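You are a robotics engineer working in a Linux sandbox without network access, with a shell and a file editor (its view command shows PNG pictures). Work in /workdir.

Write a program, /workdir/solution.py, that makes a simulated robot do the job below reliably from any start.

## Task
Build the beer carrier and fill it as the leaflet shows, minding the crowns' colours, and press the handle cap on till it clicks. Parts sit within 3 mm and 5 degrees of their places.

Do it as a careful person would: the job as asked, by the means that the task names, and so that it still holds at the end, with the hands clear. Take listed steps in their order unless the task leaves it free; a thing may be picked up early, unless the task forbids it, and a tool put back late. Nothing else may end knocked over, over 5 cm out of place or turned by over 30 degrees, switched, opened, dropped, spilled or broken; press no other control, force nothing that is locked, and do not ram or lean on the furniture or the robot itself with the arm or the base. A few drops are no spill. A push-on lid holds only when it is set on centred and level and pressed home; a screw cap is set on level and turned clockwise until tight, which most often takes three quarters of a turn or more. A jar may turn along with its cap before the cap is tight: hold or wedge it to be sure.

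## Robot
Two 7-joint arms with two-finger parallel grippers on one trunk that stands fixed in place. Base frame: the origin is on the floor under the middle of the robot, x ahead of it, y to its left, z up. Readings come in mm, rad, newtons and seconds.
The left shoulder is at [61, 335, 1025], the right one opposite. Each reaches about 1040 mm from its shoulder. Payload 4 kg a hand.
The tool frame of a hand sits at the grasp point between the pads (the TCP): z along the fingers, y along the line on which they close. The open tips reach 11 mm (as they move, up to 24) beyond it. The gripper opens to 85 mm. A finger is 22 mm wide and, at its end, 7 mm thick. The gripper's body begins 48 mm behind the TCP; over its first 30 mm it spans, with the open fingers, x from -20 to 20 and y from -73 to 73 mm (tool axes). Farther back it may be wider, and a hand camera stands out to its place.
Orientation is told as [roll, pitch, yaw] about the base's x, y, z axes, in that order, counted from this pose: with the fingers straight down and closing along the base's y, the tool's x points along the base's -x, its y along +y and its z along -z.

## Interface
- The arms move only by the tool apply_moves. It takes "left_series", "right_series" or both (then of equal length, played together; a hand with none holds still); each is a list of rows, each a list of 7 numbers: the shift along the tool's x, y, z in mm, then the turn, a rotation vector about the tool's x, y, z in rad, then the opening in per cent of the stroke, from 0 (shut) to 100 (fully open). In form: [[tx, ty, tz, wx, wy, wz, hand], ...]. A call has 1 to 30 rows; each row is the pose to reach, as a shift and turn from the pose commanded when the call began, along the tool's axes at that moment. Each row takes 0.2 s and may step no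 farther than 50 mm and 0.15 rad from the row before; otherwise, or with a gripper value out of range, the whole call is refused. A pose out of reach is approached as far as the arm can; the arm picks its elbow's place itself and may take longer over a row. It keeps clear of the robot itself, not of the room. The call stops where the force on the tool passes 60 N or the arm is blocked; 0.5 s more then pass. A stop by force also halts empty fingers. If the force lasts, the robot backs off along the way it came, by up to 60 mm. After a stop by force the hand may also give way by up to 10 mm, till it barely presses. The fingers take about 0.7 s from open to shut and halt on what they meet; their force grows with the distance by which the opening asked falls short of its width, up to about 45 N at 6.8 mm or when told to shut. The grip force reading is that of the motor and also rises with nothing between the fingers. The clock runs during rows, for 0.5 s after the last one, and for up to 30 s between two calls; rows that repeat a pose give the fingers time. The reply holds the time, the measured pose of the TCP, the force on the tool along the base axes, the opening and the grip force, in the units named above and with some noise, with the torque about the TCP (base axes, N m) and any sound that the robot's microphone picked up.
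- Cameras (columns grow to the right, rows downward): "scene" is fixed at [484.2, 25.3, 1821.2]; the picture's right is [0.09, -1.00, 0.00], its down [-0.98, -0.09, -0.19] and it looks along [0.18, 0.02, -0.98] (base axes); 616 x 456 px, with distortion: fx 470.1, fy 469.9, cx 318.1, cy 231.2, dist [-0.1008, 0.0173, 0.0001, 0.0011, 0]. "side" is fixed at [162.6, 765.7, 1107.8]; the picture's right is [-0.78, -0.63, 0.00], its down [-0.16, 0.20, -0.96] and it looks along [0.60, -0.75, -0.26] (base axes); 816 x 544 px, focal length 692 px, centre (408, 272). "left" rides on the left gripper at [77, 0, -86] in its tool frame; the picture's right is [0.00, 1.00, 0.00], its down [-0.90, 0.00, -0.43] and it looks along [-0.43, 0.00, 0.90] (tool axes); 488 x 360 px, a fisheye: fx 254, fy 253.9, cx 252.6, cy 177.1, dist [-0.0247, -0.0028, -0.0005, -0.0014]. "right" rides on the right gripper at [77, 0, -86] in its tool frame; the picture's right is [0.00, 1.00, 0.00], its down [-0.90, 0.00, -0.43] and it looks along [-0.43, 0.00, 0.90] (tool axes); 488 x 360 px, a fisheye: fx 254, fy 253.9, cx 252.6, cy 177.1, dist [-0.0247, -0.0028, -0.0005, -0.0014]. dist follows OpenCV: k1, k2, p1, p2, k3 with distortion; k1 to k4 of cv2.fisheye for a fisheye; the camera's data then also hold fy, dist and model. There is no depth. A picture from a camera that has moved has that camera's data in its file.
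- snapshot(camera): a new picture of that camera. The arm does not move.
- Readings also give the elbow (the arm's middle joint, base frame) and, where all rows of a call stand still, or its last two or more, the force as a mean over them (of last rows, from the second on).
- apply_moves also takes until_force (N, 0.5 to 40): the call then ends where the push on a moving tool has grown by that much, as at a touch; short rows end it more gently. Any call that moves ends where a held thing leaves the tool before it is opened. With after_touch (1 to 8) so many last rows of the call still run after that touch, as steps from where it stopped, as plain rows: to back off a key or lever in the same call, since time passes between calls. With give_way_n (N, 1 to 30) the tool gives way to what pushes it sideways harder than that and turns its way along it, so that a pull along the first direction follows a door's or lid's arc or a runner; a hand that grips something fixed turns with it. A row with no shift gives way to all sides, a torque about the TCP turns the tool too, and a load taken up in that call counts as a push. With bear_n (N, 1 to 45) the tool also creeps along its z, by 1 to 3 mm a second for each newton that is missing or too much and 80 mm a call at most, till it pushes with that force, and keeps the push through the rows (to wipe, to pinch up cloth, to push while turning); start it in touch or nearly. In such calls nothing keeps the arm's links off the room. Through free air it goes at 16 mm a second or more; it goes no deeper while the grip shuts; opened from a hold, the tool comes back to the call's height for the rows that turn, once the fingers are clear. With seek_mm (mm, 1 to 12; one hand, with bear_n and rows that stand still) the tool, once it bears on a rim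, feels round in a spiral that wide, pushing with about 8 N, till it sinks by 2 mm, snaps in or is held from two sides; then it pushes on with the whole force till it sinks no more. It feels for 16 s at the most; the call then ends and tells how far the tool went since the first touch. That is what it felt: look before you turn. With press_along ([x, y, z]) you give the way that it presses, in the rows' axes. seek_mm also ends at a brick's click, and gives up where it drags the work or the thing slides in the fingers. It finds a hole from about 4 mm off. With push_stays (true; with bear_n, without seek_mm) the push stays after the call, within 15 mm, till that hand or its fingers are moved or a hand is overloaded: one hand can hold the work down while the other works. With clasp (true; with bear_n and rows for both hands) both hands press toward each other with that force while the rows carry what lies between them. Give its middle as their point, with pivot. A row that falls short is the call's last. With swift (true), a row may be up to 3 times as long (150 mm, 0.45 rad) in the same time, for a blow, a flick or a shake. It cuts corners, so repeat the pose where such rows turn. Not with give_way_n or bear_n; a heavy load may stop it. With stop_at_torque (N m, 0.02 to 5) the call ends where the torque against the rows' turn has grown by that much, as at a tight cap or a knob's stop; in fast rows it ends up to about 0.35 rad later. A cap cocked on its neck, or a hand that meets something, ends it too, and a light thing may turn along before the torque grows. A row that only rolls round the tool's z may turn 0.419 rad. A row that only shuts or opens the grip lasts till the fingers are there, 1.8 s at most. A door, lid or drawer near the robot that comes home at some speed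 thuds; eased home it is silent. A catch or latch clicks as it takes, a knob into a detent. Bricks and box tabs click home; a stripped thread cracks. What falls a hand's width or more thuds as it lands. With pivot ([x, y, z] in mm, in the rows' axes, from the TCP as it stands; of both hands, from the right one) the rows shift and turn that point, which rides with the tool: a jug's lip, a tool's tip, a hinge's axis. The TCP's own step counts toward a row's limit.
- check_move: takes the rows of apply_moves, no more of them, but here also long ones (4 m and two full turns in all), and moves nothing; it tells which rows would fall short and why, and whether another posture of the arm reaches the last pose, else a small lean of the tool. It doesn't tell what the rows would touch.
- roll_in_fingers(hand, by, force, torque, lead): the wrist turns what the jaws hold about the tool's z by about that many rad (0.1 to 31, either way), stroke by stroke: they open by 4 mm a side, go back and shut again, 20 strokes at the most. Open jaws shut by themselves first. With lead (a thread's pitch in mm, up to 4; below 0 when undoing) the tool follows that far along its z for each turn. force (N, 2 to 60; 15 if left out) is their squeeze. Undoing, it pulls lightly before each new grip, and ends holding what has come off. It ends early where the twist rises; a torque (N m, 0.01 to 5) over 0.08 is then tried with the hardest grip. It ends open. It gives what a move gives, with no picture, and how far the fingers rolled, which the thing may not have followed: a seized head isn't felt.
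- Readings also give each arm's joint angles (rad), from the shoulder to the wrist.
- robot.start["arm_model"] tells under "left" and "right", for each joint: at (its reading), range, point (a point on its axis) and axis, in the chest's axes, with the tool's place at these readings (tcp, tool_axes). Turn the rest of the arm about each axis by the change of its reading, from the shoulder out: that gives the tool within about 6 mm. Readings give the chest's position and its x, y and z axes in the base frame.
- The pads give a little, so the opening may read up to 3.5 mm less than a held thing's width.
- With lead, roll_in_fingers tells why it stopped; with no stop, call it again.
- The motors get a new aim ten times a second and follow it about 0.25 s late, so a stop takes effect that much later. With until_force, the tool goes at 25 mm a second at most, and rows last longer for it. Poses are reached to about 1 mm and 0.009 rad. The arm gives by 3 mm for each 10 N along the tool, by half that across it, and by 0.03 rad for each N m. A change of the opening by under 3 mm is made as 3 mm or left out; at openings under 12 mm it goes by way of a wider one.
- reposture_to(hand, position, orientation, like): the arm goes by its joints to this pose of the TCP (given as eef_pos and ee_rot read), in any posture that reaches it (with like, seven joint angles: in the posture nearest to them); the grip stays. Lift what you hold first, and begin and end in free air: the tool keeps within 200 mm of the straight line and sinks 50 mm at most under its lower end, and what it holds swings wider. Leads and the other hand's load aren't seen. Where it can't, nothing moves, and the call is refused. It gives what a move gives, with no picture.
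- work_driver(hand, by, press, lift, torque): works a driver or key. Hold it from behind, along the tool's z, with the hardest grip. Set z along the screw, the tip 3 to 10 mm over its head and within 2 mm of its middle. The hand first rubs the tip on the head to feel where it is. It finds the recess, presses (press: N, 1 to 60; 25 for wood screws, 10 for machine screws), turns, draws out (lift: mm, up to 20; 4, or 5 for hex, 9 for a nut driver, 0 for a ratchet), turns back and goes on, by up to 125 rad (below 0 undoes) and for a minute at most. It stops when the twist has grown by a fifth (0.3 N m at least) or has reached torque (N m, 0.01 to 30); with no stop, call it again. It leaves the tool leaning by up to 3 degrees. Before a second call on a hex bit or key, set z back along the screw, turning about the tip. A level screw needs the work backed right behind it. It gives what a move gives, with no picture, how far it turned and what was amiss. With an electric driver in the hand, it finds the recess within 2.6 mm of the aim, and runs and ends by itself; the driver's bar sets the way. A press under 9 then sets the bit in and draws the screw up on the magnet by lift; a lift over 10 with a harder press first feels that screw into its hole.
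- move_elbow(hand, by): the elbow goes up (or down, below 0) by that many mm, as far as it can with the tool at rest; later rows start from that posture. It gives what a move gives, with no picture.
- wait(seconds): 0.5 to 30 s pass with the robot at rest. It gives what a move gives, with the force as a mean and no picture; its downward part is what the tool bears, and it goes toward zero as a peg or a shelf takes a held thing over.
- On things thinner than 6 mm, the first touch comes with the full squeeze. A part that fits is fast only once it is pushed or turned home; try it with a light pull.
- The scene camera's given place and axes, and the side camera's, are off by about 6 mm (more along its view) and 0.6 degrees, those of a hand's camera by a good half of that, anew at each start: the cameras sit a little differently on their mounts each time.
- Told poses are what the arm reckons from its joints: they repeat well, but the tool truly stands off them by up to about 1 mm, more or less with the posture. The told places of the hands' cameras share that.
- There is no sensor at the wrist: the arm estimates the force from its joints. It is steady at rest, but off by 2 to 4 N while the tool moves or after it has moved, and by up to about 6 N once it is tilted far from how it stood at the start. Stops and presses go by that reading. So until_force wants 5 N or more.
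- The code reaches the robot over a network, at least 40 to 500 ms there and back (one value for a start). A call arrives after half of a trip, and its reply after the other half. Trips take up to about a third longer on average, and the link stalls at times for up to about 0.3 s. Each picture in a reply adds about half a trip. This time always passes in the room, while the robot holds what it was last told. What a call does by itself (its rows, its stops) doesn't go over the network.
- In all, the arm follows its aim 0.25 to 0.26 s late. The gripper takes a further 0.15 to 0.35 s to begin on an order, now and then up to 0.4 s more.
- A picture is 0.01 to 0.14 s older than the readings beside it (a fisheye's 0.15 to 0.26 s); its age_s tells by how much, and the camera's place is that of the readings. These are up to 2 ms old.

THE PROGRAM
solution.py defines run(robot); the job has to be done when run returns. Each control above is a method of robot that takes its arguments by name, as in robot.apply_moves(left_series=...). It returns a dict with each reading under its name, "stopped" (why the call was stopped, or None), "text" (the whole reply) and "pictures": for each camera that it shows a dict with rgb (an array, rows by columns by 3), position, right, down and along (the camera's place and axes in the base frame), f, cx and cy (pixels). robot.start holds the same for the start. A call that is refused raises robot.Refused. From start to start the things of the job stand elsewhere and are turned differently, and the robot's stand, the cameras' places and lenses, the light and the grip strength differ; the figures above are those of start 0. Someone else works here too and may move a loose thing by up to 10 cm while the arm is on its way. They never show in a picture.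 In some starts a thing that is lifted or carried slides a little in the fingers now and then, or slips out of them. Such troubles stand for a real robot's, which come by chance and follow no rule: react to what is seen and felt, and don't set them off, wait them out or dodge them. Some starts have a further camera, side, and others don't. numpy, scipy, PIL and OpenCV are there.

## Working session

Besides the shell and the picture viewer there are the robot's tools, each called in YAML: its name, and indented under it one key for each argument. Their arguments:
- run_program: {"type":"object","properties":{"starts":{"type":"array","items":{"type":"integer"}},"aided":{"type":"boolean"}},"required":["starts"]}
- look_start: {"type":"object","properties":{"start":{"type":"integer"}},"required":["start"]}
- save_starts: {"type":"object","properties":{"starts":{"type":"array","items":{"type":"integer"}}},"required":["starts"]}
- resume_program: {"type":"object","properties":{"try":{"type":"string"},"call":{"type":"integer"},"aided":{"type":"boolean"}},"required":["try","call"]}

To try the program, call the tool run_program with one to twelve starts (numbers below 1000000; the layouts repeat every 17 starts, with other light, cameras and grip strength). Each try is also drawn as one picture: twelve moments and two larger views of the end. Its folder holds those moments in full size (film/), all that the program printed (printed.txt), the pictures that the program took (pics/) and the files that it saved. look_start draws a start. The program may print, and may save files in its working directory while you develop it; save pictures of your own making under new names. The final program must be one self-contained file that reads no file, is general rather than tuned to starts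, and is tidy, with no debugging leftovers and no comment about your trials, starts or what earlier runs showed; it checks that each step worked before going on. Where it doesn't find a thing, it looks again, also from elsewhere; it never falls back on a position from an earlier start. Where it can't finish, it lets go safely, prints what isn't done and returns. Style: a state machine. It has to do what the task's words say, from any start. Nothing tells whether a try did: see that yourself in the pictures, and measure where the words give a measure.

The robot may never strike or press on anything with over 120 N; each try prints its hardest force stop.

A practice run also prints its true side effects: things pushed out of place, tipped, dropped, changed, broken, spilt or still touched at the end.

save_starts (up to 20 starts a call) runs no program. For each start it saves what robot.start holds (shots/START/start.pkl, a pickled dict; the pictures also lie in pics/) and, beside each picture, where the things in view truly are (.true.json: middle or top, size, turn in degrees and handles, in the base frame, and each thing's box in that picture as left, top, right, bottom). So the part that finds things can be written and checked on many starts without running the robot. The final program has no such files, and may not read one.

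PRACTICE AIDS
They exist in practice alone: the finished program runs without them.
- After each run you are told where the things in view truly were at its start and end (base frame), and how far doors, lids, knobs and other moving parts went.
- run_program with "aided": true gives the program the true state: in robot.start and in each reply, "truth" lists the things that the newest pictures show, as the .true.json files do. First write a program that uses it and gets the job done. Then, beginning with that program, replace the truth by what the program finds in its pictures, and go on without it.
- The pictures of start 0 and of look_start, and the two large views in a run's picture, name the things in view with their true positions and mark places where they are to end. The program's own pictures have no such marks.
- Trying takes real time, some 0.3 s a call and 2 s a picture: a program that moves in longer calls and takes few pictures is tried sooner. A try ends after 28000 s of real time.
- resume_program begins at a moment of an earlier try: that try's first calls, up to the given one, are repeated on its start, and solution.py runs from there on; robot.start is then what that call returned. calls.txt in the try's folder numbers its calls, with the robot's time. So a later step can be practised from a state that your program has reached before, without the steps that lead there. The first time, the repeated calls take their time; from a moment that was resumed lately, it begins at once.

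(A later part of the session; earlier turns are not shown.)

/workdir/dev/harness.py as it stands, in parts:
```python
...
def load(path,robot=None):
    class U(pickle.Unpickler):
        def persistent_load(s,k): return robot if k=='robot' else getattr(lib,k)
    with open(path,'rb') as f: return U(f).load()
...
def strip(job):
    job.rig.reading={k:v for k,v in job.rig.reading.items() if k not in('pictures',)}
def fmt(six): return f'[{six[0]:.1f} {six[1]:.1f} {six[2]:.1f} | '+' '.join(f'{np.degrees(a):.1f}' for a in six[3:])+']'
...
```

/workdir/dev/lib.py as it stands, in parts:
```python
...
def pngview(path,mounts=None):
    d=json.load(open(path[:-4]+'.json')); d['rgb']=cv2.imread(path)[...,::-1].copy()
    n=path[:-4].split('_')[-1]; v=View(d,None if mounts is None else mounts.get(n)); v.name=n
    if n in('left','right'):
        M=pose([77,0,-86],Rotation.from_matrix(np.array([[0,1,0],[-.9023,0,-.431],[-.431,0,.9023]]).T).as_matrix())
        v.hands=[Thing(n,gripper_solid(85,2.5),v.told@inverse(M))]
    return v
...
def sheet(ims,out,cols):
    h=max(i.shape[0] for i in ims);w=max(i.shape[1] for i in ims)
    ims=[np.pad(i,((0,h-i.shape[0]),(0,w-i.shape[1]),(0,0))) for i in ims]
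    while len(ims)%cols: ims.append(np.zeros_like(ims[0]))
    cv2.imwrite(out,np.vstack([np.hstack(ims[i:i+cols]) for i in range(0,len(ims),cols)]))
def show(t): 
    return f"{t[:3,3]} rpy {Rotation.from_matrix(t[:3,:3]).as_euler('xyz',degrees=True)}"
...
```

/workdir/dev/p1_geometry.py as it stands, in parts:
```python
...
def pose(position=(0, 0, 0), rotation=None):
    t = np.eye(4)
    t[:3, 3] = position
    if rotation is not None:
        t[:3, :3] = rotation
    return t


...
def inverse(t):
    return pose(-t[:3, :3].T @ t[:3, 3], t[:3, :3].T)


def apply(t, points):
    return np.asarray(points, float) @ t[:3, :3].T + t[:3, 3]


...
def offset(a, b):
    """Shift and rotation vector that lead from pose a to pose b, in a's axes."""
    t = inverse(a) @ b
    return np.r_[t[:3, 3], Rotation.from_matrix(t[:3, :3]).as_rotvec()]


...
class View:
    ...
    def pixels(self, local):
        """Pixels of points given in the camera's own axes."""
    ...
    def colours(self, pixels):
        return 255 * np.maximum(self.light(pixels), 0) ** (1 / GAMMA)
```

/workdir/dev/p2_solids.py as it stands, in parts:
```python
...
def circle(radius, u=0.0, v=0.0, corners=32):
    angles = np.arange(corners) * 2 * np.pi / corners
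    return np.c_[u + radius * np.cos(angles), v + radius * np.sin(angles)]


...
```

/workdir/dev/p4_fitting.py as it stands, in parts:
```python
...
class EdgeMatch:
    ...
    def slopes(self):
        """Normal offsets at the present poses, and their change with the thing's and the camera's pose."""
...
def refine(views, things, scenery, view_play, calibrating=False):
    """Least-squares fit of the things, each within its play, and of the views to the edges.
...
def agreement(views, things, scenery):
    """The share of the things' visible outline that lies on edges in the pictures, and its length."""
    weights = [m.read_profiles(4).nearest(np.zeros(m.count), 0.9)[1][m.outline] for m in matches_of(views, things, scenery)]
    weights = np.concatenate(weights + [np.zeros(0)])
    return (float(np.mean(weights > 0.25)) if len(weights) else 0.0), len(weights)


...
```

View /workdir/v/a.png

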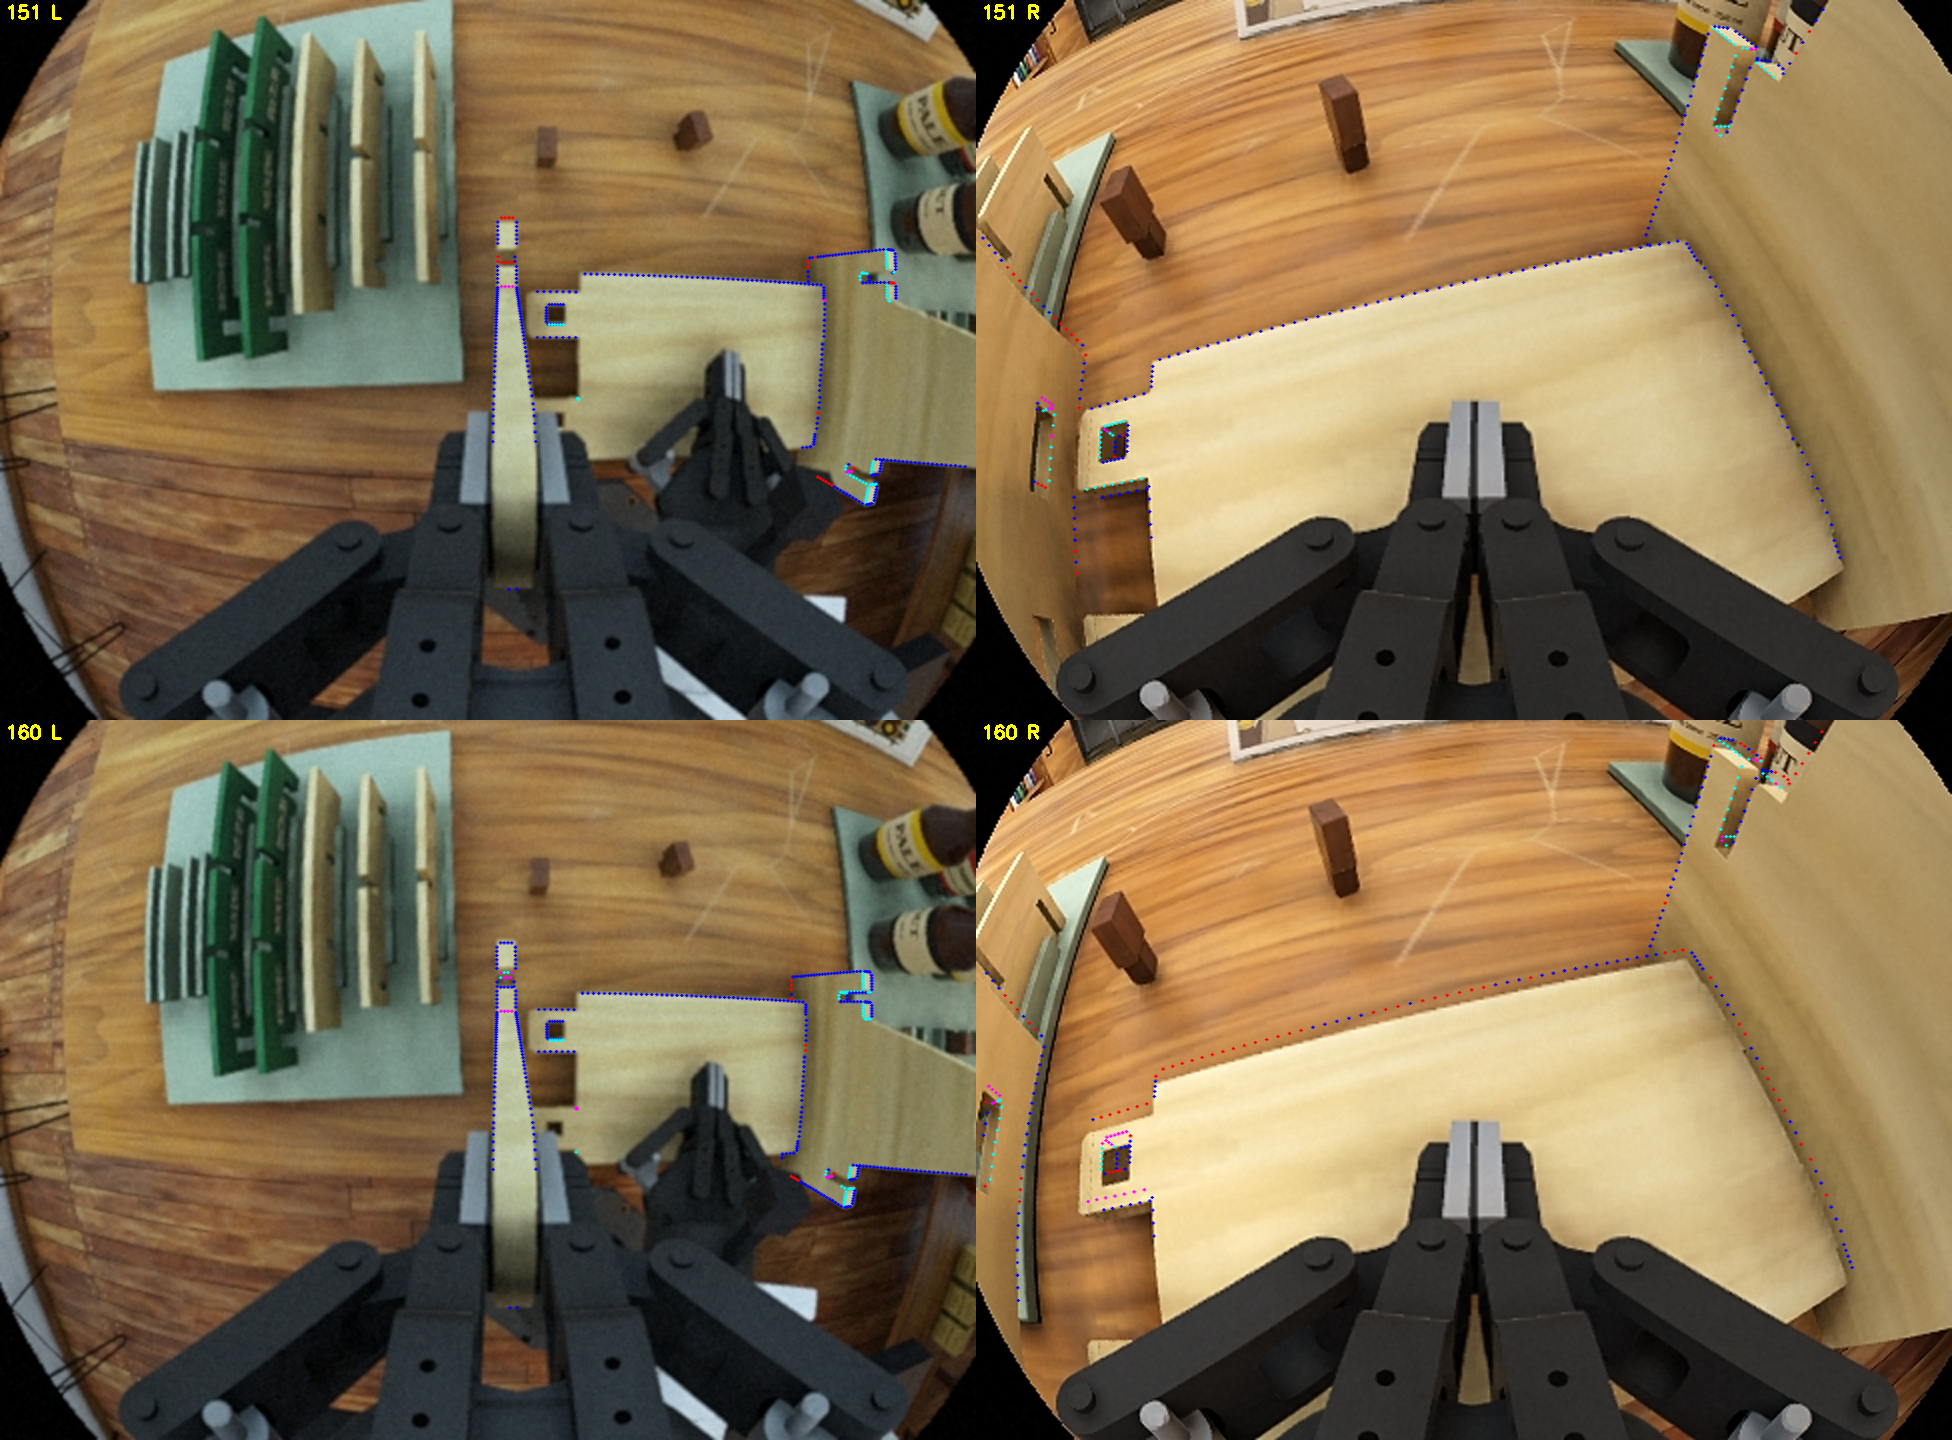

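```bash
cd /workdir; cat > dev/errs.py <<'E'
import sys,re,glob,collections,numpy as np
np.set_printoptions(precision=1,suppress=True,linewidth=170)
for d in sorted(glob.glob(f'/workdir/runs/{sys.argv[1]}*')):
    e=collections.defaultdict(list); st=''
    for l in open(d+'/log.txt'):
        if l.startswith('=='): st=l.split()[1]
        if l.startswith('  mounts'): print(d[-11:],l.strip()[:200])
        if l.startswith('  err') and st in('align','check','fetch'):
            for k,v in re.findall(r'([a-z ]+) \[([^\]]+)\]',l[5:]): e[k.strip()].append([float(x) for x in v.split()])
    print('   ',' | '.join(f'{k[:9]} m{np.median(v,0)} s{np.std(np.clip(v,-5,5),0)}' for k,v in e.items() if k in('floor','peg','bottle','end panel')))
E
python dev/errs.py 012; python dev/errs.py 010;  grep -h TRUTH runs/012_start24/log.txt | cut -c1-330 | sed -n '1,6p'
```

```text
012_start21 mounts [-2.1 -2.3 -2.9 | -0.2 0.3 0.0] [0.4 3.4 5.0 | -0.1 0.2 0.2] floor [581.17  26.38 740.52] rpy [-0.05  0.12  0.08]
    peg m[ 0.4 -0.7  0.4] s[1.7 1.1 0. ] | floor m[-0.1 -0.5 -1. ] s[0.8 0.8 0.8] | end panel m[ 0.6 -0.5 -0.2] s[0.6 0.5 0.5]
012_start24 mounts [-2.6 -1.6 -7.1 | -0.5 -0.1 -0.3] [-2.3 0.4 -2.9 | -0.1 0.0 0.1] floor [597.53  18.98 741.13] rpy [-0.04  0.09  0.41]
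    peg m[-0.6 -0.5 -0.3] s[0.8 1.5 0.5] | floor m[ 0.1 -1.3 -0.8] s[0.7 1.2 0.2] | end panel m[ 0.5 -0.8 -0.5] s[0.3 0.1 0.4]
012_start26 mounts [-0.8 -0.2 4.9 | -0.2 0.2 -0.4] [1.0 3.8 0.9 | 0.0 0.1 0.1] floor [600.52   8.25 739.88] rpy [ 0.04  0.17 -0.11]
    peg m[ 0.6 -0.2  0.2] s[0.8 1.  0.7] | floor m[ 0.7 -0.2 -0.3] s[0.9 0.6 0.6] | end panel m[ 1.2 -0.2  0.4] s[0.1 0.2 0.4] | bottle m[-0.8  0.6 -1.6] s[0.6 1.  1. ]
012_start28 mounts [4.6 -1.5 2.2 | 0.1 0.1 -0.0] [2.7 -2.8 2.2 | -0.0 0.4 -0.2] floor [596.98  22.68 741.34] rpy [0.06 0.02 0.24]
    peg m[-0.1 -0.1 -1.2] s[0.6 0.5 0.3] | floor m[-0.6  0.  -1.1] s[0.5 0.6 0.3] | end panel m[ 0.8 -0.2 -1. ] s[0.1 0.3 0.2] | bottle m[-0.4 -0.5 -2.5] s[0.5 0.5 1. ]
  TRUTH #59 locking peg at [629.0, -174.0, 772.0] off [-1. -4. -0.] yaw -95.0 tilt 0 ; pale beer bottle at [708.0, -286.0, 834.0] off [-1. -4.  0.] yaw -120.0 tilt 0 ; pale beer bottle at [803.0, -204.0, 834.0] off [-2. -4.  0.] yaw -70.0 tilt 0
  TRUTH #64 amber beer bottle at [700.0, -375.0, 834.0] off [-3.  3. -1.] yaw -95.0 tilt 0 ; pale beer bottle at [708.0, -286.0, 834.0] off [-2.  2. -1.] yaw -120.0 tilt 0 ; pale beer bottle at [803.0, -204.0, 834.0] off [-4. -1. -1.] yaw -70.0 tilt 0
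  TRUTH #81 locking peg at [629.0, -174.0, 772.0] off [-1. -4. -1.] yaw -95.0 tilt 0 ; pale beer bottle at [708.0, -286.0, 834.0] off [-0. -4. -1.] yaw -120.0 tilt 0 ; stout beer bottle at [716.0, -196.0, 834.0] off [-2. -4. -1.] yaw -145.0 tilt 0
  TRUTH #94 locking peg at [629.0, -174.0, 772.0] off [-1. -4. -1.] yaw -95.0 tilt 0 ; locking peg at [763.0, 34.0, 764.0] off [ 1. -4. -0.] yaw -75.0 tilt 0 ; pale beer bottle at [708.0, -286.0, 834.0] off [-0. -4. -1.] yaw -120.0 tilt 0 ; stout beer bottle at [716.0, -196.0, 834.0] off [-2. -4. -1.] yaw -145.0 tilt 0
  TRUTH #113 carrier floor at [597.0, 18.0, 752.0] off [ 2. -4. -1.] yaw -90.0 tilt 0 ; locking peg at [629.0, -174.0, 772.0] off [-1. -4. -1.] yaw -95.0 tilt 0 ; locking peg at [763.0, 34.0, 764.0] off [ 1. -4. -0.] yaw -75.0 tilt 0 ; pale beer bottle at [708.0, -286.0, 834.0] off [-0. -4. -1.] yaw -120.0 tilt 0 ; stout beer bo
  TRUTH #118 locking peg at [629.0, -174.0, 772.0] off [-1. -4. -1.] yaw -95.0 tilt 0 ; locking peg at [763.0, 34.0, 764.0] off [ 1. -4. -0.] yaw -75.0 tilt 0 ; pale beer bottle at [708.0, -286.0, 834.0] off [-0. -4. -1.] yaw -120.0 tilt 0 ; stout beer bottle at [716.0, -196.0, 834.0] off [-2. -4. -1.] yaw -145.0 tilt 0Traceback (most recent call last):
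  File "/workdir/dev/errs.py", line 5, in <module>
    for l in open(d+'/log.txt'):
             ~~~~^^^^^^^^^^^^^^
FileNotFoundError: [Errno 2] No such file or directory: '/workdir/runs/010_start0/log.txt'
```

```bash
cd /workdir; grep -v TRUTH runs/012_start26/log.txt | awk '/handle cap/{f=1} f' | cut -c1-220 | head -70
```

```text
  plan handle cap right part 18 grip 0 cost 1.5
== fetch @614 t1458 handle cap
  #615 apply r t1460 [ 506.  -105.8  991.5] F [-1.8, 3.1, -0.4] M [-0.28, -0.22, -0.53] gap 46.4 rows 2 [0. 0. 0.]  
  #616 repos r t1464 [ 574.3 -246.1  938.9] F [-0.4, 1.7, -0.3] M [-0.18, -0.11, -0.21] gap 46.4   
  #617 repos r t1467 [ 642.6 -385.6  825.6] F [-0.6, 0.4, -1.1] M [-0.01, -0.01, -0.08] gap 46.4   
  FIT 0619_82 mat moved [-1.4 -1.6 1.1 | -0.0 -0.0 0.0] 0.64/123 cpu 0.3
PRINT fetch: the cap is not where it was
== search @619 t1469 handle cap
  #620 repos r t1474 [ 454.6 -234.7 1070.1] F [-2.3, 0.6, 0.9] M [-0.04, -0.12, -0.24] gap 46.4   
== choose @622 t1476 
  plan handle cap right part 18 grip 0 cost 1.5
== fetch @622 t1476 handle cap
  #623 repos r t1481 [ 713.3 -358.8  825.7] F [0.9, 0.3, -0.4] M [-0.04, 0.1, 0.02] gap 46.4   
  FIT 0625_83 cap moved [-0.0 -3.0 -0.1 | -0.0 -0.0 -7.7] 1.00/48 cpu 0.0
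  #626 apply r t1486 [ 715.9 -360.7  776.4] F [-1.3, -0.5, 2.0] M [0.1, -0.17, 0.06] gap 46.4 rows 11 [-0.  3. 50.] {'until_force': 12} 
  #627 apply r t1488 [ 716.1 -360.6  776.9] F [-1.4, -0.8, 2.1] M [0.12, -0.17, 0.06] gap 30.0 rows 2 [0. 0. 0.]  
  #628 apply r t1491 [ 715.3 -360.3  821.5] F [-0.7, -0.5, 0.2] M [0.08, -0.13, -0.11] gap 30.0 rows 6 [  0.   -0.1 -45. ] {'until_force': 30} 
== carry @628 t1491 handle cap
  #629 repos r t1495 [ 597.5 -258.9 1011.2] F [0.0, -1.4, -1.7] M [0.39, -0.14, 0.12] gap 30.0   
  #630 repos r t1498 [ 601.2 -157.   961.2] F [-0.1, -2.1, -0.5] M [0.34, -0.42, 0.11] gap 30.0   
== align @630 t1498 handle cap
  FIT 0633_84 floor moved [0.7 -1.1 0.4 | 0.1 0.0 -0.2] 0.67/404 0.93/206 ; cap moved [1.1 0.3 -0.9 | -0.2 0.3 -0.0] 0.00/0 0.95/19 cpu 2.7
  err floor [0.5 1.3 0.2]
  #634 apply r t1503 [ 601.3 -157.   962.7] F [-0.4, -2.4, 0.2] M [0.25, -0.47, 0.04] gap 30.0 rows 1 [-1.1 -0.7 -0.5] {'until_force': 10} 
== press_cap @634 t1503 handle cap
  #635 apply r t1508 [ 601.3 -130.3  962.5] F [-0.9, -2.1, -0.7] M [0.41, -0.51, -0.01] gap 30.0 rows 18 [ 0.   0.1 27. ] {'until_force': 8} 
  #636 apply l t1509 [601.3 128.6 969.9] F [0.2, 3.9, -0.3] M [-0.29, 0.05, -0.35] gap 29.2 rows 3 [0.8 0.  0. ]  
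  #636 apply r t1509 [ 601.2 -128.7  962.3] F [0.8, -3.3, -0.4] M [0.31, -0.45, 0.17] gap 30.0 rows 3 [0.  0.  2.5]  
  #637 apply l t1510 [601.2 129.4 970. ] F [-0.8, 6.1, -0.5] M [-0.29, -0.02, -0.31] gap 29.2 rows 3 [0.8 0.  0. ]  
  #637 apply r t1510 [ 601.5 -127.8  962.1] F [-0.5, -5.6, 0.5] M [0.22, -0.5, 0.09] gap 30.0 rows 3 [0.  0.  2.5]  
  #638 apply l t1512 [601.5 129.8 970.1] F [-0.8, 8.1, 0.1] M [-0.27, -0.03, -0.47] gap 29.2 rows 3 [1.6 0.  0. ]  
  #638 apply r t1512 [ 601.5 -127.4  962.2] F [0.5, -9.2, -1.3] M [0.37, -0.47, 0.13] gap 30.0 rows 3 [0.  0.  2.5]  
  #639 apply l t1513 [601.7 130.3 970.1] F [-1.7, 11.7, 0.4] M [-0.31, -0.04, -0.5] gap 29.2 rows 3 [2. 0. 0.]  
  #639 apply r t1513 [ 602.4 -126.6  962.1] F [-0.3, -12.9, 0.4] M [0.36, -0.43, 0.15] gap 30.0 rows 3 [0.  0.  2.5]  
  #640 apply l t1515 [601.7 130.3 969.9] F [-1.3, 13.8, -0.2] M [-0.2, 0.07, -0.55] gap 29.6 rows 3 [2.5 0.  0. ]  
  #640 apply r t1515 [ 602.2 -125.9  962.4] F [-2.4, -14.3, 0.5] M [0.48, -0.46, 0.17] gap 30.0 rows 3 [0.  0.  2.5]  
     | heard: snap
  #641 apply l t1516 [600.9 129.8 970.1] F [1.4, 0.6, -0.3] M [0.22, 0.16, -0.24] gap 29.6 rows 3 [-9.1 -0.1 -0.1]  
  #641 apply r t1516 [ 601.6 -126.5  962.7] F [-0.9, -3.4, -0.8] M [0.41, -0.44, -0.03] gap 30.0 rows 3 [-0.  -0.  -8.3]  
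== release @641 t1516 handle cap
  #642 apply r t1518 [ 601.2 -126.2  962.4] F [-1.2, -1.1, -1.3] M [0.48, -0.48, -0.08] gap 45.6 rows 2 [0. 0. 0.]  
  #643 apply r t1520 [ 600.9 -171.1  962.4] F [-0.4, -0.6, -1.1] M [0.36, -0.41, 0.07] gap 45.6 rows 6 [  0.   0. -45.]  
== check @643 t1520 handle cap
  FIT 0646_85 floor moved [-0.5 0.2 -0.4 | -0.0 0.0 0.1] 0.80/396 0.94/218 ; cap moved [-0.3 -0.2 -0.5 | 0.1 -0.1 -0.0] 0.00/0 1.00/48 cpu 2.4
  err floor [1.  1.1 0.5]
  placed handle cap [-0.1 0.2 -0.3 | 0.1 -0.3 0.0] floor [600.95   8.96 739.48] rpy [ 0.16  0.1  -0.03]
== choose @646 t1521 
== finish @646 t1521 handle cap
  #647 apply l t1526 [601.7 127.8 970. ] F [-0.8, 2.8, 0.2] M [-0.06, 0.02, -0.31] gap 29.2 rows 3 [ 2.6 -0.5 -0.1] {'until_force': 10} 
  #648 apply l t1527 [601.6 127.1 970.3] F [0.3, 0.4, -0.1] M [-0.07, 0.14, -0.24] gap 44.0 rows 2 [0. 0. 0.]  
  #649 apply l t1529 [ 601.3  127.4 1015.9] F [-1.5, 1.3, -0.5] M [-0.28, -0.25, -0.31] gap 44.0 rows 6 [  0.   0. -45.]  
== inspect @649 t1529 handle cap
  #650 apply l t1531 [ 601.4  127.4 1015.4] F [-2.0, 1.6, -0.4] M [-0.33, -0.35, -0.26] gap 85.2 rows 2 [0. 0. 0.]  
  #651 apply r t1533 [ 600.9 -170.7  962.5] F [-0.2, -0.5, -1.1] M [0.37, -0.42, 0.08] gap 85.2 rows 2 [0. 0. 0.]  
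  #652 repos l t1538 [ 475.9  165.5 1040.4] F [0.1, -0.2, 0.1] M [0.06, 0.09, -0.1] gap 85.2   
  #655 repos r t1541 [ 556.5 -160.2 1022.6] F [0.1, -1.5, -0.7] M [0.43, -0.24, 0.1] gap 85.2   
  #656 repos r t1546 [ 425.1 -125.1 1081.1] F [-1.2, 1.5, -1.3] M [0.02, -0.39, -0.4] gap 85.2   
  FIT 0658_86 floor moved [1.1 1.3 0.1 | 0.1 -0.0 0.1] 0.91/973 0.95/1098 cpu 1.4
  err floor [-0.  -0.2  0.4]
  #659 repos l t1554 [ 369.9  429.6 1100.4] F [-0.3, 0.1, 0.0] M [0.15, -0.09, -0.29] gap 85.2   
  #660 repos r t1558 [ 369.8 -430.3 1100.4] F [-0.6, -0.1, -0.6] M [0.07, -0.1, -0.09] gap 85.2   
  final end[-0.1 -0.5 -0. ] end[-0.   1.  -0.1] peg[ 0.  -0.4 -0. ] peg[-0.  -0.4 -0. ] peg[0.2 0.1 0. ] peg[-0.1  0.1 -0. ] sid[ 0.  -0.1  0. ] sid[0.  0.4 0.1] cro[-0.1  0.4  0.1] cro[-0.2  0.6 -0. ] lon[-0.1 -0.  -0. 
```

```bash
cd /workdir; grep -E "FIT|err|^==|mounts|PRINT" runs/012_start24/log.txt | grep -v "^== \(choose\|carry\|release\|lower\)" | cut -c1-190 | head -90
```

```text
== survey @0 t0 
== set_floor @8 t23 
  FIT 0012_1 floor moved [-2.6 -0.2 0.0 | 0.0 0.0 -0.3] 0.96/171 cpu 0.1
  err floor [-1.5 -0.4 -0.2]
  FIT 0019_2 floor moved [0.8 0.6 0.0 | 0.0 -0.0 0.1] 0.97/170 cpu 0.1
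  err floor [-0.8 -0.9 -0. ]
== calibrate @19 t54 
  FIT 0023_3 floor moved [-0.0 -0.3 0.0 | -0.0 0.0 0.1] 0.97/225 cpu 0.1
  err floor [-0.8 -0.6 -0. ]
  FIT 0028_4 floor moved [0.5 3.5 0.0 | -0.0 0.0 0.1] 0.95/244 cpu 0.1
  err floor [-1.2 -4.1 -0.1]
  FIT 0032_5 floor moved [-1.8 1.6 0.0 | 0.0 0.0 0.2] 0.82/254 cpu 0.3
  err floor [ 1.3 -3.5 -0.4]
  FIT 0035_6 floor moved [-0.8 -1.1 -0.0 | 0.0 0.0 0.1] 0.98/215 cpu 0.1
  err floor [ 1.1 -1.3 -0.5]
  FIT 0038_7 floor moved [0.5 2.8 0.0 | -0.0 -0.0 -0.1] 1.00/137 cpu 0.1
  err floor [ 0.2 -5.1 -0.5]
  FIT 0041_8 floor moved [2.2 -2.0 0.0 | 0.0 -0.0 -0.0] 0.90/230 cpu 0.3
  err floor [-1.6 -0.5 -0.5]
  FIT 0045_9 floor moved [2.9 -3.3 0.1 | 0.0 -0.0 0.2] 0.93/259 cpu 0.1
  err floor [-2.8  1.  -0.6]
  FIT 0050_10 floor moved [0.7 -2.8 0.1 | -0.0 -0.0 0.1] 0.77/258 cpu 0.4
  err floor [-1.  1. -1.]
  FIT 0053_11 floor moved [0.9 -2.0 0.0 | -0.0 -0.0 0.1] 0.98/225 cpu 0.1
  err floor [-1.3  0.6 -1.2]
  FIT 0056_12 floor moved [3.4 0.2 0.0 | -0.0 -0.0 -0.1] 1.00/167 cpu 0.1
  err floor [-3.8 -1.2 -1.3]
  mounts [-2.6 -1.6 -7.1 | -0.5 -0.1 -0.3] [-2.3 0.4 -2.9 | -0.1 0.0 0.1] floor [597.53  18.98 741.13] rpy [-0.04  0.09  0.41]
== read_crowns @56 t144 
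  FIT 0059_13 mat moved [-0.4 3.3 -1.3 | 0.0 0.0 0.0] 0.94/837 cpu 0.4
== fetch @59 t156 peg for the far left hole
  FIT 0064_14 mat moved [1.3 -4.4 1.4 | -0.0 -0.0 0.0] 0.89/493 cpu 1.0
== align @69 t179 peg for the far left hole
== check @73 t187 peg for the far left hole
  FIT 0076_15 peg moved [0.1 -1.5 -0.1 | 0.0 0.0 0.8] 0.97/30 0.00/0 cpu 0.0
  err peg [-0.8  1.5 -0.2]
== fetch @76 t188 peg for the near left hole
  FIT 0081_16 mat moved [-1.7 4.2 -0.5 | -0.0 -0.0 -0.0] 0.93/443 cpu 1.0
== align @87 t215 peg for the near left hole
== check @91 t222 peg for the near left hole
  FIT 0094_17 peg moved [-0.1 2.6 -0.1 | -0.0 -0.0 -0.6] 0.00/0 1.00/30 cpu 0.0
  err peg [ 1.4 -3.6 -0.3]
== fetch @94 t224 right end panel
  FIT 0098_18 rack moved [0.4 -1.1 0.5 | 0.0 -0.1 0.1] 0.95/943 cpu 0.3
== align @106 t252 right end panel
  FIT 0113_19 floor moved [-2.4 2.6 -0.4 | 0.0 0.0 0.0] 0.95/147 cpu 0.0
  err floor [ 1.8 -3.5 -0.7]
  FIT 0118_20 floor moved [1.7 -1.6 0.1 | 0.0 0.0 0.0] 0.93/159 0.95/171 ; end panel moved [-2.3 0.1 0.7 | 0.3 0.2 0.2] 1.00/112 0.99/68 cpu 0.5
  err end panel [ 0.3 -0.9 -0.4] ; floor [ 0.1 -1.9 -0.8]
== slide_on @120 t273 right end panel
== check @126 t284 right end panel
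  FIT 0129_21 floor moved [0.3 1.7 0.0 | 0.0 0.0 -0.1] 0.89/161 0.98/125 ; end panel moved [0.6 -0.6 -0.6 | 0.3 -0.0 0.0] 0.96/134 0.98/57 cpu 0.8
  err end panel [ 0.4 -0.6  0.3] ; floor [ 0.8 -1.7 -0.8]
== fetch @129 t286 left end panel
  FIT 0133_22 rack moved [0.6 -0.2 -0.1 | 0.0 -0.0 -0.0] 0.95/783 cpu 0.3
== align @139 t307 left end panel
  FIT 0143_23 floor moved [0.3 -0.3 0.3 | 0.0 0.0 -0.1] 0.91/221 0.98/192 ; end panel moved [-6.6 0.0 12.4 | 0.7 0.2 0.0] 1.00/114 0.84/103 cpu 0.6
  err end panel [ 0.5 -0.7 -0.6] ; floor [ 0.6 -1.4 -1.1]
== slide_on @145 t313 left end panel
== check @151 t325 left end panel
  FIT 0154_24 floor moved [0.2 -0.9 -0.2 | 0.0 -0.0 -0.0] 0.95/313 1.00/143 ; end panel moved [-0.0 -0.6 -0.2 | 0.1 -0.1 -0.2] 0.99/197 0.92/66 cpu 0.2
  err end panel [ 1.1 -0.8 -0.5] ; floor [ 0.4 -1.4 -0.9]
== fetch @154 t326 far right peg
  FIT 0160_25 mat moved [0.6 -1.6 -1.0 | 0.0 0.0 -0.2] 0.89/329 cpu 0.7
== align @166 t350 far right peg
  FIT 0173_26 floor moved [0.1 -2.1 -0.1 | 0.0 0.0 0.2] 0.83/313 0.92/114 ; peg moved [-0.3 -0.3 -1.7 | 0.3 2.2 -0.0] 0.50/4 1.00/27 cpu 1.0
  err floor [ 0.2  0.7 -0.8] ; peg [ 0.3 -0.7  0. ]
== check @178 t371 far right peg
  FIT 0181_27 floor moved [0.9 -0.1 0.1 | -0.0 -0.0 0.0] 0.87/323 0.87/112 ; peg moved [0.5 -0.2 0.7 | 1.1 0.3 0.4] 1.00/30 0.72/36 cpu 1.0
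  err floor [-0.7  0.8 -0.9] ; peg [-0.4  0.5 -1.7]
== fetch @181 t372 near right peg
  FIT 0185_28 mat moved [0.7 -0.1 0.2 | 0.0 -0.0 -0.1] 0.89/339 cpu 0.9
== align @192 t397 near right peg
  FIT 0198_29 floor moved [-0.5 0.2 -0.3 | 0.0 -0.0 0.0] 0.89/270 0.88/140 ; peg moved [-1.0 -0.3 -0.6 | 0.3 1.4 -0.0] 0.67/6 0.81/27 cpu 1.1
  err floor [-0.2  0.6 -0.5] ; peg [-0.2 -1.7 -0.5]
== check @203 t417 near right peg
  FIT 0206_30 floor moved [0.3 -1.4 0.3 | 0.1 0.0 0.3] 0.90/267 0.91/138 ; peg moved [0.9 -0.9 -0.1 | 1.3 0.7 0.6] 0.76/21 0.75/32 cpu 1.1
  err floor [-0.5 -0.  -0.8] ; peg [-1.5 -1.1 -0.8]
== fetch @206 t418 far left peg
  FIT 0213_31 peg moved [0.6 -0.6 -0.1 | 0.0 -0.0 -2.6] 0.95/38 cpu 0.0
  err peg [-1.4  2.  -0.2]
== align @218 t444 far left peg
  FIT 0227_32 floor moved [-0.7 2.4 -0.5 | -0.1 -0.1 -0.6] 0.89/115 0.93/364 ; peg moved [0.9 0.1 -0.9 | -0.2 2.0 0.1] 0.74/27 0.60/15 cpu 1.5
  err floor [ 0.3 -2.4 -0.3] ; peg [-0.1  0.1  0.1]
== check @232 t469 far left peg
  FIT 0235_33 floor moved [0.1 -0.2 -0.0 | -0.1 -0.1 0.1] 0.89/115 0.93/375 ; peg moved [0.0 0.0 -0.5 | -0.8 -0.2 -0.3] 0.88/32 0.95/22 cpu 0.6
  err floor [ 0.2 -1.3 -0.3] ; peg [-1.2 -1.4 -0.3]
== fetch @235 t470 near left peg
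  FIT 0239_34 peg moved [1.8 -5.2 0.0 | 0.0 -0.0 0.0] 1.00/52 cpu 0.0
  err peg [-1.7  0.9 -0.3]
```

```bash
cd /workdir; cat dev/t13.py; ls dev runs | tr '\n' ' '
```

```text
"""Bundle adjustment over many views of a run; how far is it from what the finger strips say?"""
import glob,sys,multiprocessing as mp,lib
from harness import *
def one(run):
    fs=sorted(glob.glob(run+'/fit/*.pkl')); data=[load(f) for f in fs[:32]]
    sc=data[11][0]; views=[]; M={}; F={}
    for h in('left','right'):
        v=pngview(f'{run}/pics/000_{h}.png'); M[h]=Mount(v,v.hands[0].pose,85.15); F[h]=copy.copy(M[h]); M[h].pose=sc.rig.mounts[h]
        M[h].slopes,M[h].misses=M[h].slopes[:6],M[h].misses[:6]
    names=lambda s:[s.floor,s.rack,s.mat]+s.parts
    for i,(s,vs,b,k) in enumerate(data[2:],2):
        for v in vs:
            v.use=[t for t,u in zip(names(sc),names(s)) if (t is sc.floor and i<11) or t in(sc.rack,sc.mat) or (u.anchor in(s.rack,s.mat) and t.anchor is not None)]
            v.block=[u for t,u in zip(names(sc),names(s)) if t not in v.use]
            v.mount=M[v.name]; v.pose=v.mounted; views.append(v)
    lib.matches_of=lambda vs,ts,scn:[m for m in(EdgeMatch(v,t,v.use+v.block) for v in vs for t in v.use) if m.count>=4]
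    for t in(sc.floor,sc.rack,sc.mat): t.play=np.array((20,20,2,.003,.003,.2))
    out=run[-11:]
    for use in(0,1):
        if use:
            for h in M: M[h].slopes,M[h].misses=F[h].slopes,F[h].misses
        for _ in range(2): refine(views,sc.things,sc.things,(.7,.7,.7,.0015,.0015,.0015),True)
        out+='\n  z '+str(np.round([t.pose[2,3] for t in(sc.floor,sc.rack,sc.mat)],1))
        for h in M:
            out+=f' {h} {fmt(offset(F[h].pose,M[h].pose))} res {np.round((F[h].misses-F[h].slopes@offset(np.eye(4),M[h].pose))[6:].reshape(-1,3).mean(0)*.1,1)}'
            out+=' slack '+str(np.round(np.mean([(v.pose-v.mounted)[:3,3] for v in views if v.name==h],0),1))
    return out
import copy
if __name__=='__main__':
    with mp.Pool(2) as p: print('\n'.join(p.map(one,[r for r in sorted(glob.glob('/workdir/runs/009_*')) if '23' not in r],1)))
dev: __pycache__ dry.py ed.py errs.py ex.py ex2.py ex3.py fake.py fc.py fn.py fv.py geo.py harness.py kin.py layouts.pkl lg.sh lib.py lm.py log.pkl m1.py m2.py m3.py m4.py m5.py m6.py m7.py m8.py mont.py mounts0.pkl mounts5.pkl old ortho.py p0_head.py p1_geometry.py p2_solids.py p3_models.py p4_fitting.py p5_arms.py p6_kit.py p7_scene.py p8_job.py pfit.py slides.py t1.py t10.py t11.py t12.pkl t12.py t12b.py t13.py t14.py t15.py t16.py t17.py t2.py t3.py t4.py t5.py t6.py t7.py t8.py t9.py  runs: 002_start0 003_start0 004_start0 005_start0 006_start0 006_start1 006_start10 006_start12 006_start2 006_start3 006_start4 006_start5 006_start6 006_start7 006_start8 006_start9 007_start0 007_start2 007_start5 007_start9 008_start0 008_start2 008_start5 008_start9 009_start0 009_start18 009_start20 009_start21 009_start23 009_start24 009_start5 009_start9 010_start0 011_start21 011_start24 011_start26 011_start28 012_start21 012_start24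 012_start26 012_start28 
```

```bash
cd /workdir/dev; cat > t18.py <<'E'
import sys,glob
from harness import *
ims=[]
for run in sys.argv[1:]:
    sc,views,bases,k=load(sorted(glob.glob(f'/workdir/runs/{run}/fit/*.pkl'))[12])
    for arm in sc.rig.arms:
        m=arm.mount
        print(run,arm.name,fmt(offset(np.eye(4),m.pose)),'res',np.round((m.misses-m.slopes@offset(np.eye(4),m.pose))[6:]*.1,2))
        for side in m.roots: print('   ',side,np.round([apply(inverse(m.roots[side]),s)[1:] for s in m.sightings[side]],1).tolist())
        v=pngview(f'/workdir/runs/{run}/pics/000_{arm.name}.png')
        for side in (1,-1):
            y, z = np.meshgrid(np.arange(-210, 210,1.5) / 10, np.arange(-260, 420,1.5) / 10)
            im=np.clip(v.colours(v.pixels(apply(m.roots[side],np.stack([0*y,side*y,z],-1)))),0,255).astype(np.uint8)[...,::-1].copy()
            p=apply(inverse(m.roots[side]),m.sightings[side][0]); cv2.circle(im,(int((side*p[1]+21)/.15),int((p[2]+26)/.15)),3,(0,0,255),-1); ims.append(im)
sheet(ims,'/workdir/v/a.png',4)
E
OMP_NUM_THREADS=1 python t18.py 012_start24 012_start26
```

```text
012_start24 left [-2.6 -1.6 -7.1 | -0.5 -0.1 -0.3] res [ 0.12 -0.08 -0.04  0.02  0.01  0.  ]
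    1 [[-0.6, 2.0], [-0.6, 2.1], [-0.6, 2.2], [-0.6, 2.1], [-0.6, 2.1], [-0.6, 2.1], [-0.6, 2.1]]
    -1 [[5.0, 2.9], [5.0, 2.8], [5.0, 2.8], [5.0, 2.8], [5.0, 2.7], [5.0, 2.8], [5.0, 2.8]]
012_start24 right [-2.3 0.4 -2.9 | -0.1 0.0 0.1] res [-0.11  0.02  0.05 -0.03  0.05 -0.04]
    1 [[1.9, 2.5], [1.9, 2.4], [2.0, 2.3], [1.9, 2.3], [1.9, 2.3], [1.9, 2.3], [1.3, 2.1]]
    -1 [[2.9, 2.3], [2.9, 2.1], [2.9, 2.2], [2.9, 2.1], [2.9, 2.2], [2.8, 2.2], [2.8, 2.1]]
012_start26 left [-0.8 -0.2 4.9 | -0.2 0.2 -0.4] res [-0.03 -0.23  0.12 -0.1   0.08 -0.09]
    1 [[1.4, -3.0], [1.4, -3.0], [1.4, -3.0], [1.4, -3.0], [1.4, -2.9], [1.4, -3.0], [1.4, -3.0]]
    -1 [[-1.5, -1.9], [-1.6, -1.9], [-1.5, -1.9], [-1.6, -1.9], [-1.6, -1.9], [-1.6, -1.9], [-1.6, -1.9]]
012_start26 right [1.0 3.8 0.9 | 0.0 0.1 0.1] res [ 0.04  0.03 -0.03  0.03  0.13 -0.03]
    1 [[1.8, 4.6], [1.8, 4.6], [1.8, 4.7], [1.8, 4.6], [1.8, 4.6], [1.8, 4.7], [1.8, 4.7]]
    -1 [[-4.0, 4.5], [-4.0, 4.5], [-4.0, 4.5], [-4.0, 4.5], [-4.0, 4.5], [-4.0, 4.5], [-4.0, 4.5]]
```

View /workdir/v/a.png

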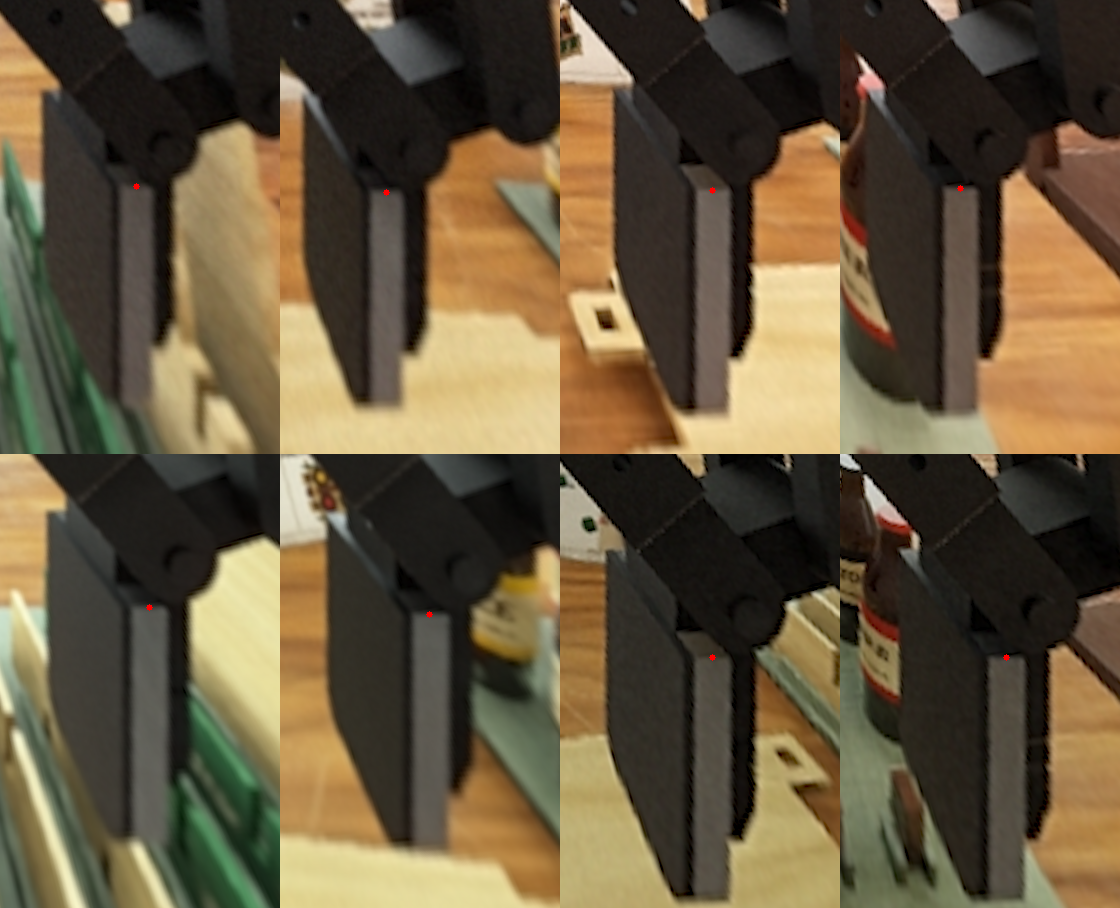

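```bash
cd /workdir/dev; cat > t19.py <<'E'
"""Per-view residual of the calibration views."""
import sys,glob,lib
from harness import *
for run in sys.argv[1:]:
    fs=sorted(glob.glob(f'/workdir/runs/{run}/fit/*.pkl')); data=[load(f) for f in fs[2:13]]
    sc=data[-1][0]; views=[]
    for i,(s,vs,b,k) in enumerate(data[:-1]):
        v=vs[0]; arm=sc.rig.right if i<5 else sc.rig.left; v.mount=arm.mount; v.pose=v.mounted; v.arm=arm; views.append(v)
    floor=sc.floor.pose
    for v in views:
        sc.floor.put(floor); sc.view_play=VIEW_PLAY; sc.fit([v],[sc.floor],(3.,7.)); v.pose=floor@inverse(sc.floor.pose)@v.pose
    sc.floor.put(floor)
    for play in (VIEW_PLAY,(1.5,1.5,1.5,.003,.003,.003)):
        for _ in range(3): refine(views,sc.things,sc.things,play,True)
        print(run,play[0],*[fmt(offset(np.eye(4),a.mount.pose)) for a in sc.rig.arms],show(sc.floor.pose))
        for v in views:
            h=[t for t in v.hands if v.arm.name in t.name][0].pose
            d=v.pose@inverse(v.mounted)
            print('  ',v.arm.name[0],np.round(h[:3,3]),'slack at tcp',np.round(apply(d,h[:3,3])-h[:3,3],1),'at floor',np.round(apply(d,floor[:3,3])-floor[:3,3],1),'rot',np.round(np.degrees(offset(np.eye(4),d)[3:]),2),'%.2f'%agreement([v],[sc.floor],sc.things)[0])
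E
OMP_NUM_THREADS=1 python t19.py 012_start24
```

```text
012_start24 0.7 [-2.6 -1.6 -7.1 | -0.5 -0.1 -0.3] [-2.3 0.4 -2.9 | -0.1 0.0 0.1] [597.53  18.98 741.14] rpy [-0.04  0.08  0.4 ]
   r [618. -18. 899.] slack at tcp [-0.   0.4  0.9] at floor [0.1 0.3 0.9] rot [-0.01 -0.03  0.01] 0.97
   r [550. 100. 882.] slack at tcp [ 0.3 -1.9  0.1] at floor [ 0.4 -1.9  0.1] rot [ 0.03 -0.05 -0.02] 0.96
   r [496.  19. 812.] slack at tcp [ 2.2 -2.2  0.7] at floor [ 2.3 -2.3  0.8] rot [-0.06 -0.08 -0.04] 0.82
   r [555. -91. 843.] slack at tcp [ 1.7 -1.   0.4] at floor [ 1.8 -1.2  0.3] rot [-0.1  -0.04 -0.01] 0.97
   r [ 493. -182. 1004.] slack at tcp [ 0.2 -2.3  1. ] at floor [ 0.4 -2.9  0.7] rot [-0.11 -0.03 -0.03] 1.00
   l [618.  56. 899.] slack at tcp [-1.3  0.5 -0.2] at floor [-1.5  0.6 -0.2] rot [0.06 0.1  0.06] 0.90
   l [550. -62. 882.] slack at tcp [-1.4  1.6 -0.9] at floor [-1.4  1.7 -0.9] rot [ 0.07  0.05 -0.08] 0.93
   l [496.  20. 812.] slack at tcp [-0.5  2.1 -0.9] at floor [-0.5  2.2 -0.9] rot [ 0.11  0.   -0.01] 0.78
   l [554. 129. 842.] slack at tcp [-0.3  1.8 -0.7] at floor [-0.5  1.8 -0.8] rot [ 0.04  0.05 -0.06] 0.98
   l [ 506.  229. 1004.] slack at tcp [-1.   1.1 -0.6] at floor [-1.4  1.4 -1. ] rot [0.05 0.1  0.  ] 0.99
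012_start24 1.5 [-2.6 -1.6 -7.2 | -0.5 -0.1 -0.3] [-2.3 0.4 -2.9 | -0.1 -0.0 0.1] [597.52  19.02 741.16] rpy [-0.03  0.08  0.43]
   r [618. -18. 899.] slack at tcp [-0.2  0.4  1. ] at floor [-0.1  0.2  1. ] rot [-0.07 -0.03  0.04] 0.97
   r [550. 100. 882.] slack at tcp [ 0.2 -2.2  0.3] at floor [ 0.3 -2.1  0.2] rot [ 0.07 -0.03 -0.01] 0.96
   r [496.  19. 812.] slack at tcp [ 2.2 -2.4  0.8] at floor [ 2.3 -2.5  0.9] rot [-0.05 -0.08 -0.04] 0.82
   r [555. -91. 843.] slack at tcp [ 1.8 -1.   0.7] at floor [ 1.9 -1.2  0.5] rot [-0.12 -0.02 -0.02] 0.97
   r [ 493. -182. 1004.] slack at tcp [ 0.4 -2.7  1.2] at floor [ 0.5 -3.2  0.9] rot [-0.11 -0.01 -0.02] 1.00
   l [618.  56. 899.] slack at tcp [-1.3  0.4 -0.1] at floor [-1.6  0.5 -0.1] rot [0.03 0.12 0.07] 0.90
   l [550. -62. 882.] slack at tcp [-1.6  1.7 -1.1] at floor [-1.6  1.7 -1.1] rot [ 0.05  0.02 -0.09] 0.93
   l [496.  20. 812.] slack at tcp [-0.5  2.2 -1.1] at floor [-0.5  2.4 -1.1] rot [ 0.13  0.01 -0.01] 0.77
   l [554. 129. 842.] slack at tcp [-0.2  2.1 -0.8] at floor [-0.4  2.2 -1. ] rot [ 0.05  0.06 -0.07] 0.98
   l [ 506.  229. 1004.] slack at tcp [-1.1  1.5 -0.8] at floor [-1.7  1.7 -1.2] rot [ 0.05  0.13 -0.  ] 0.98
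```

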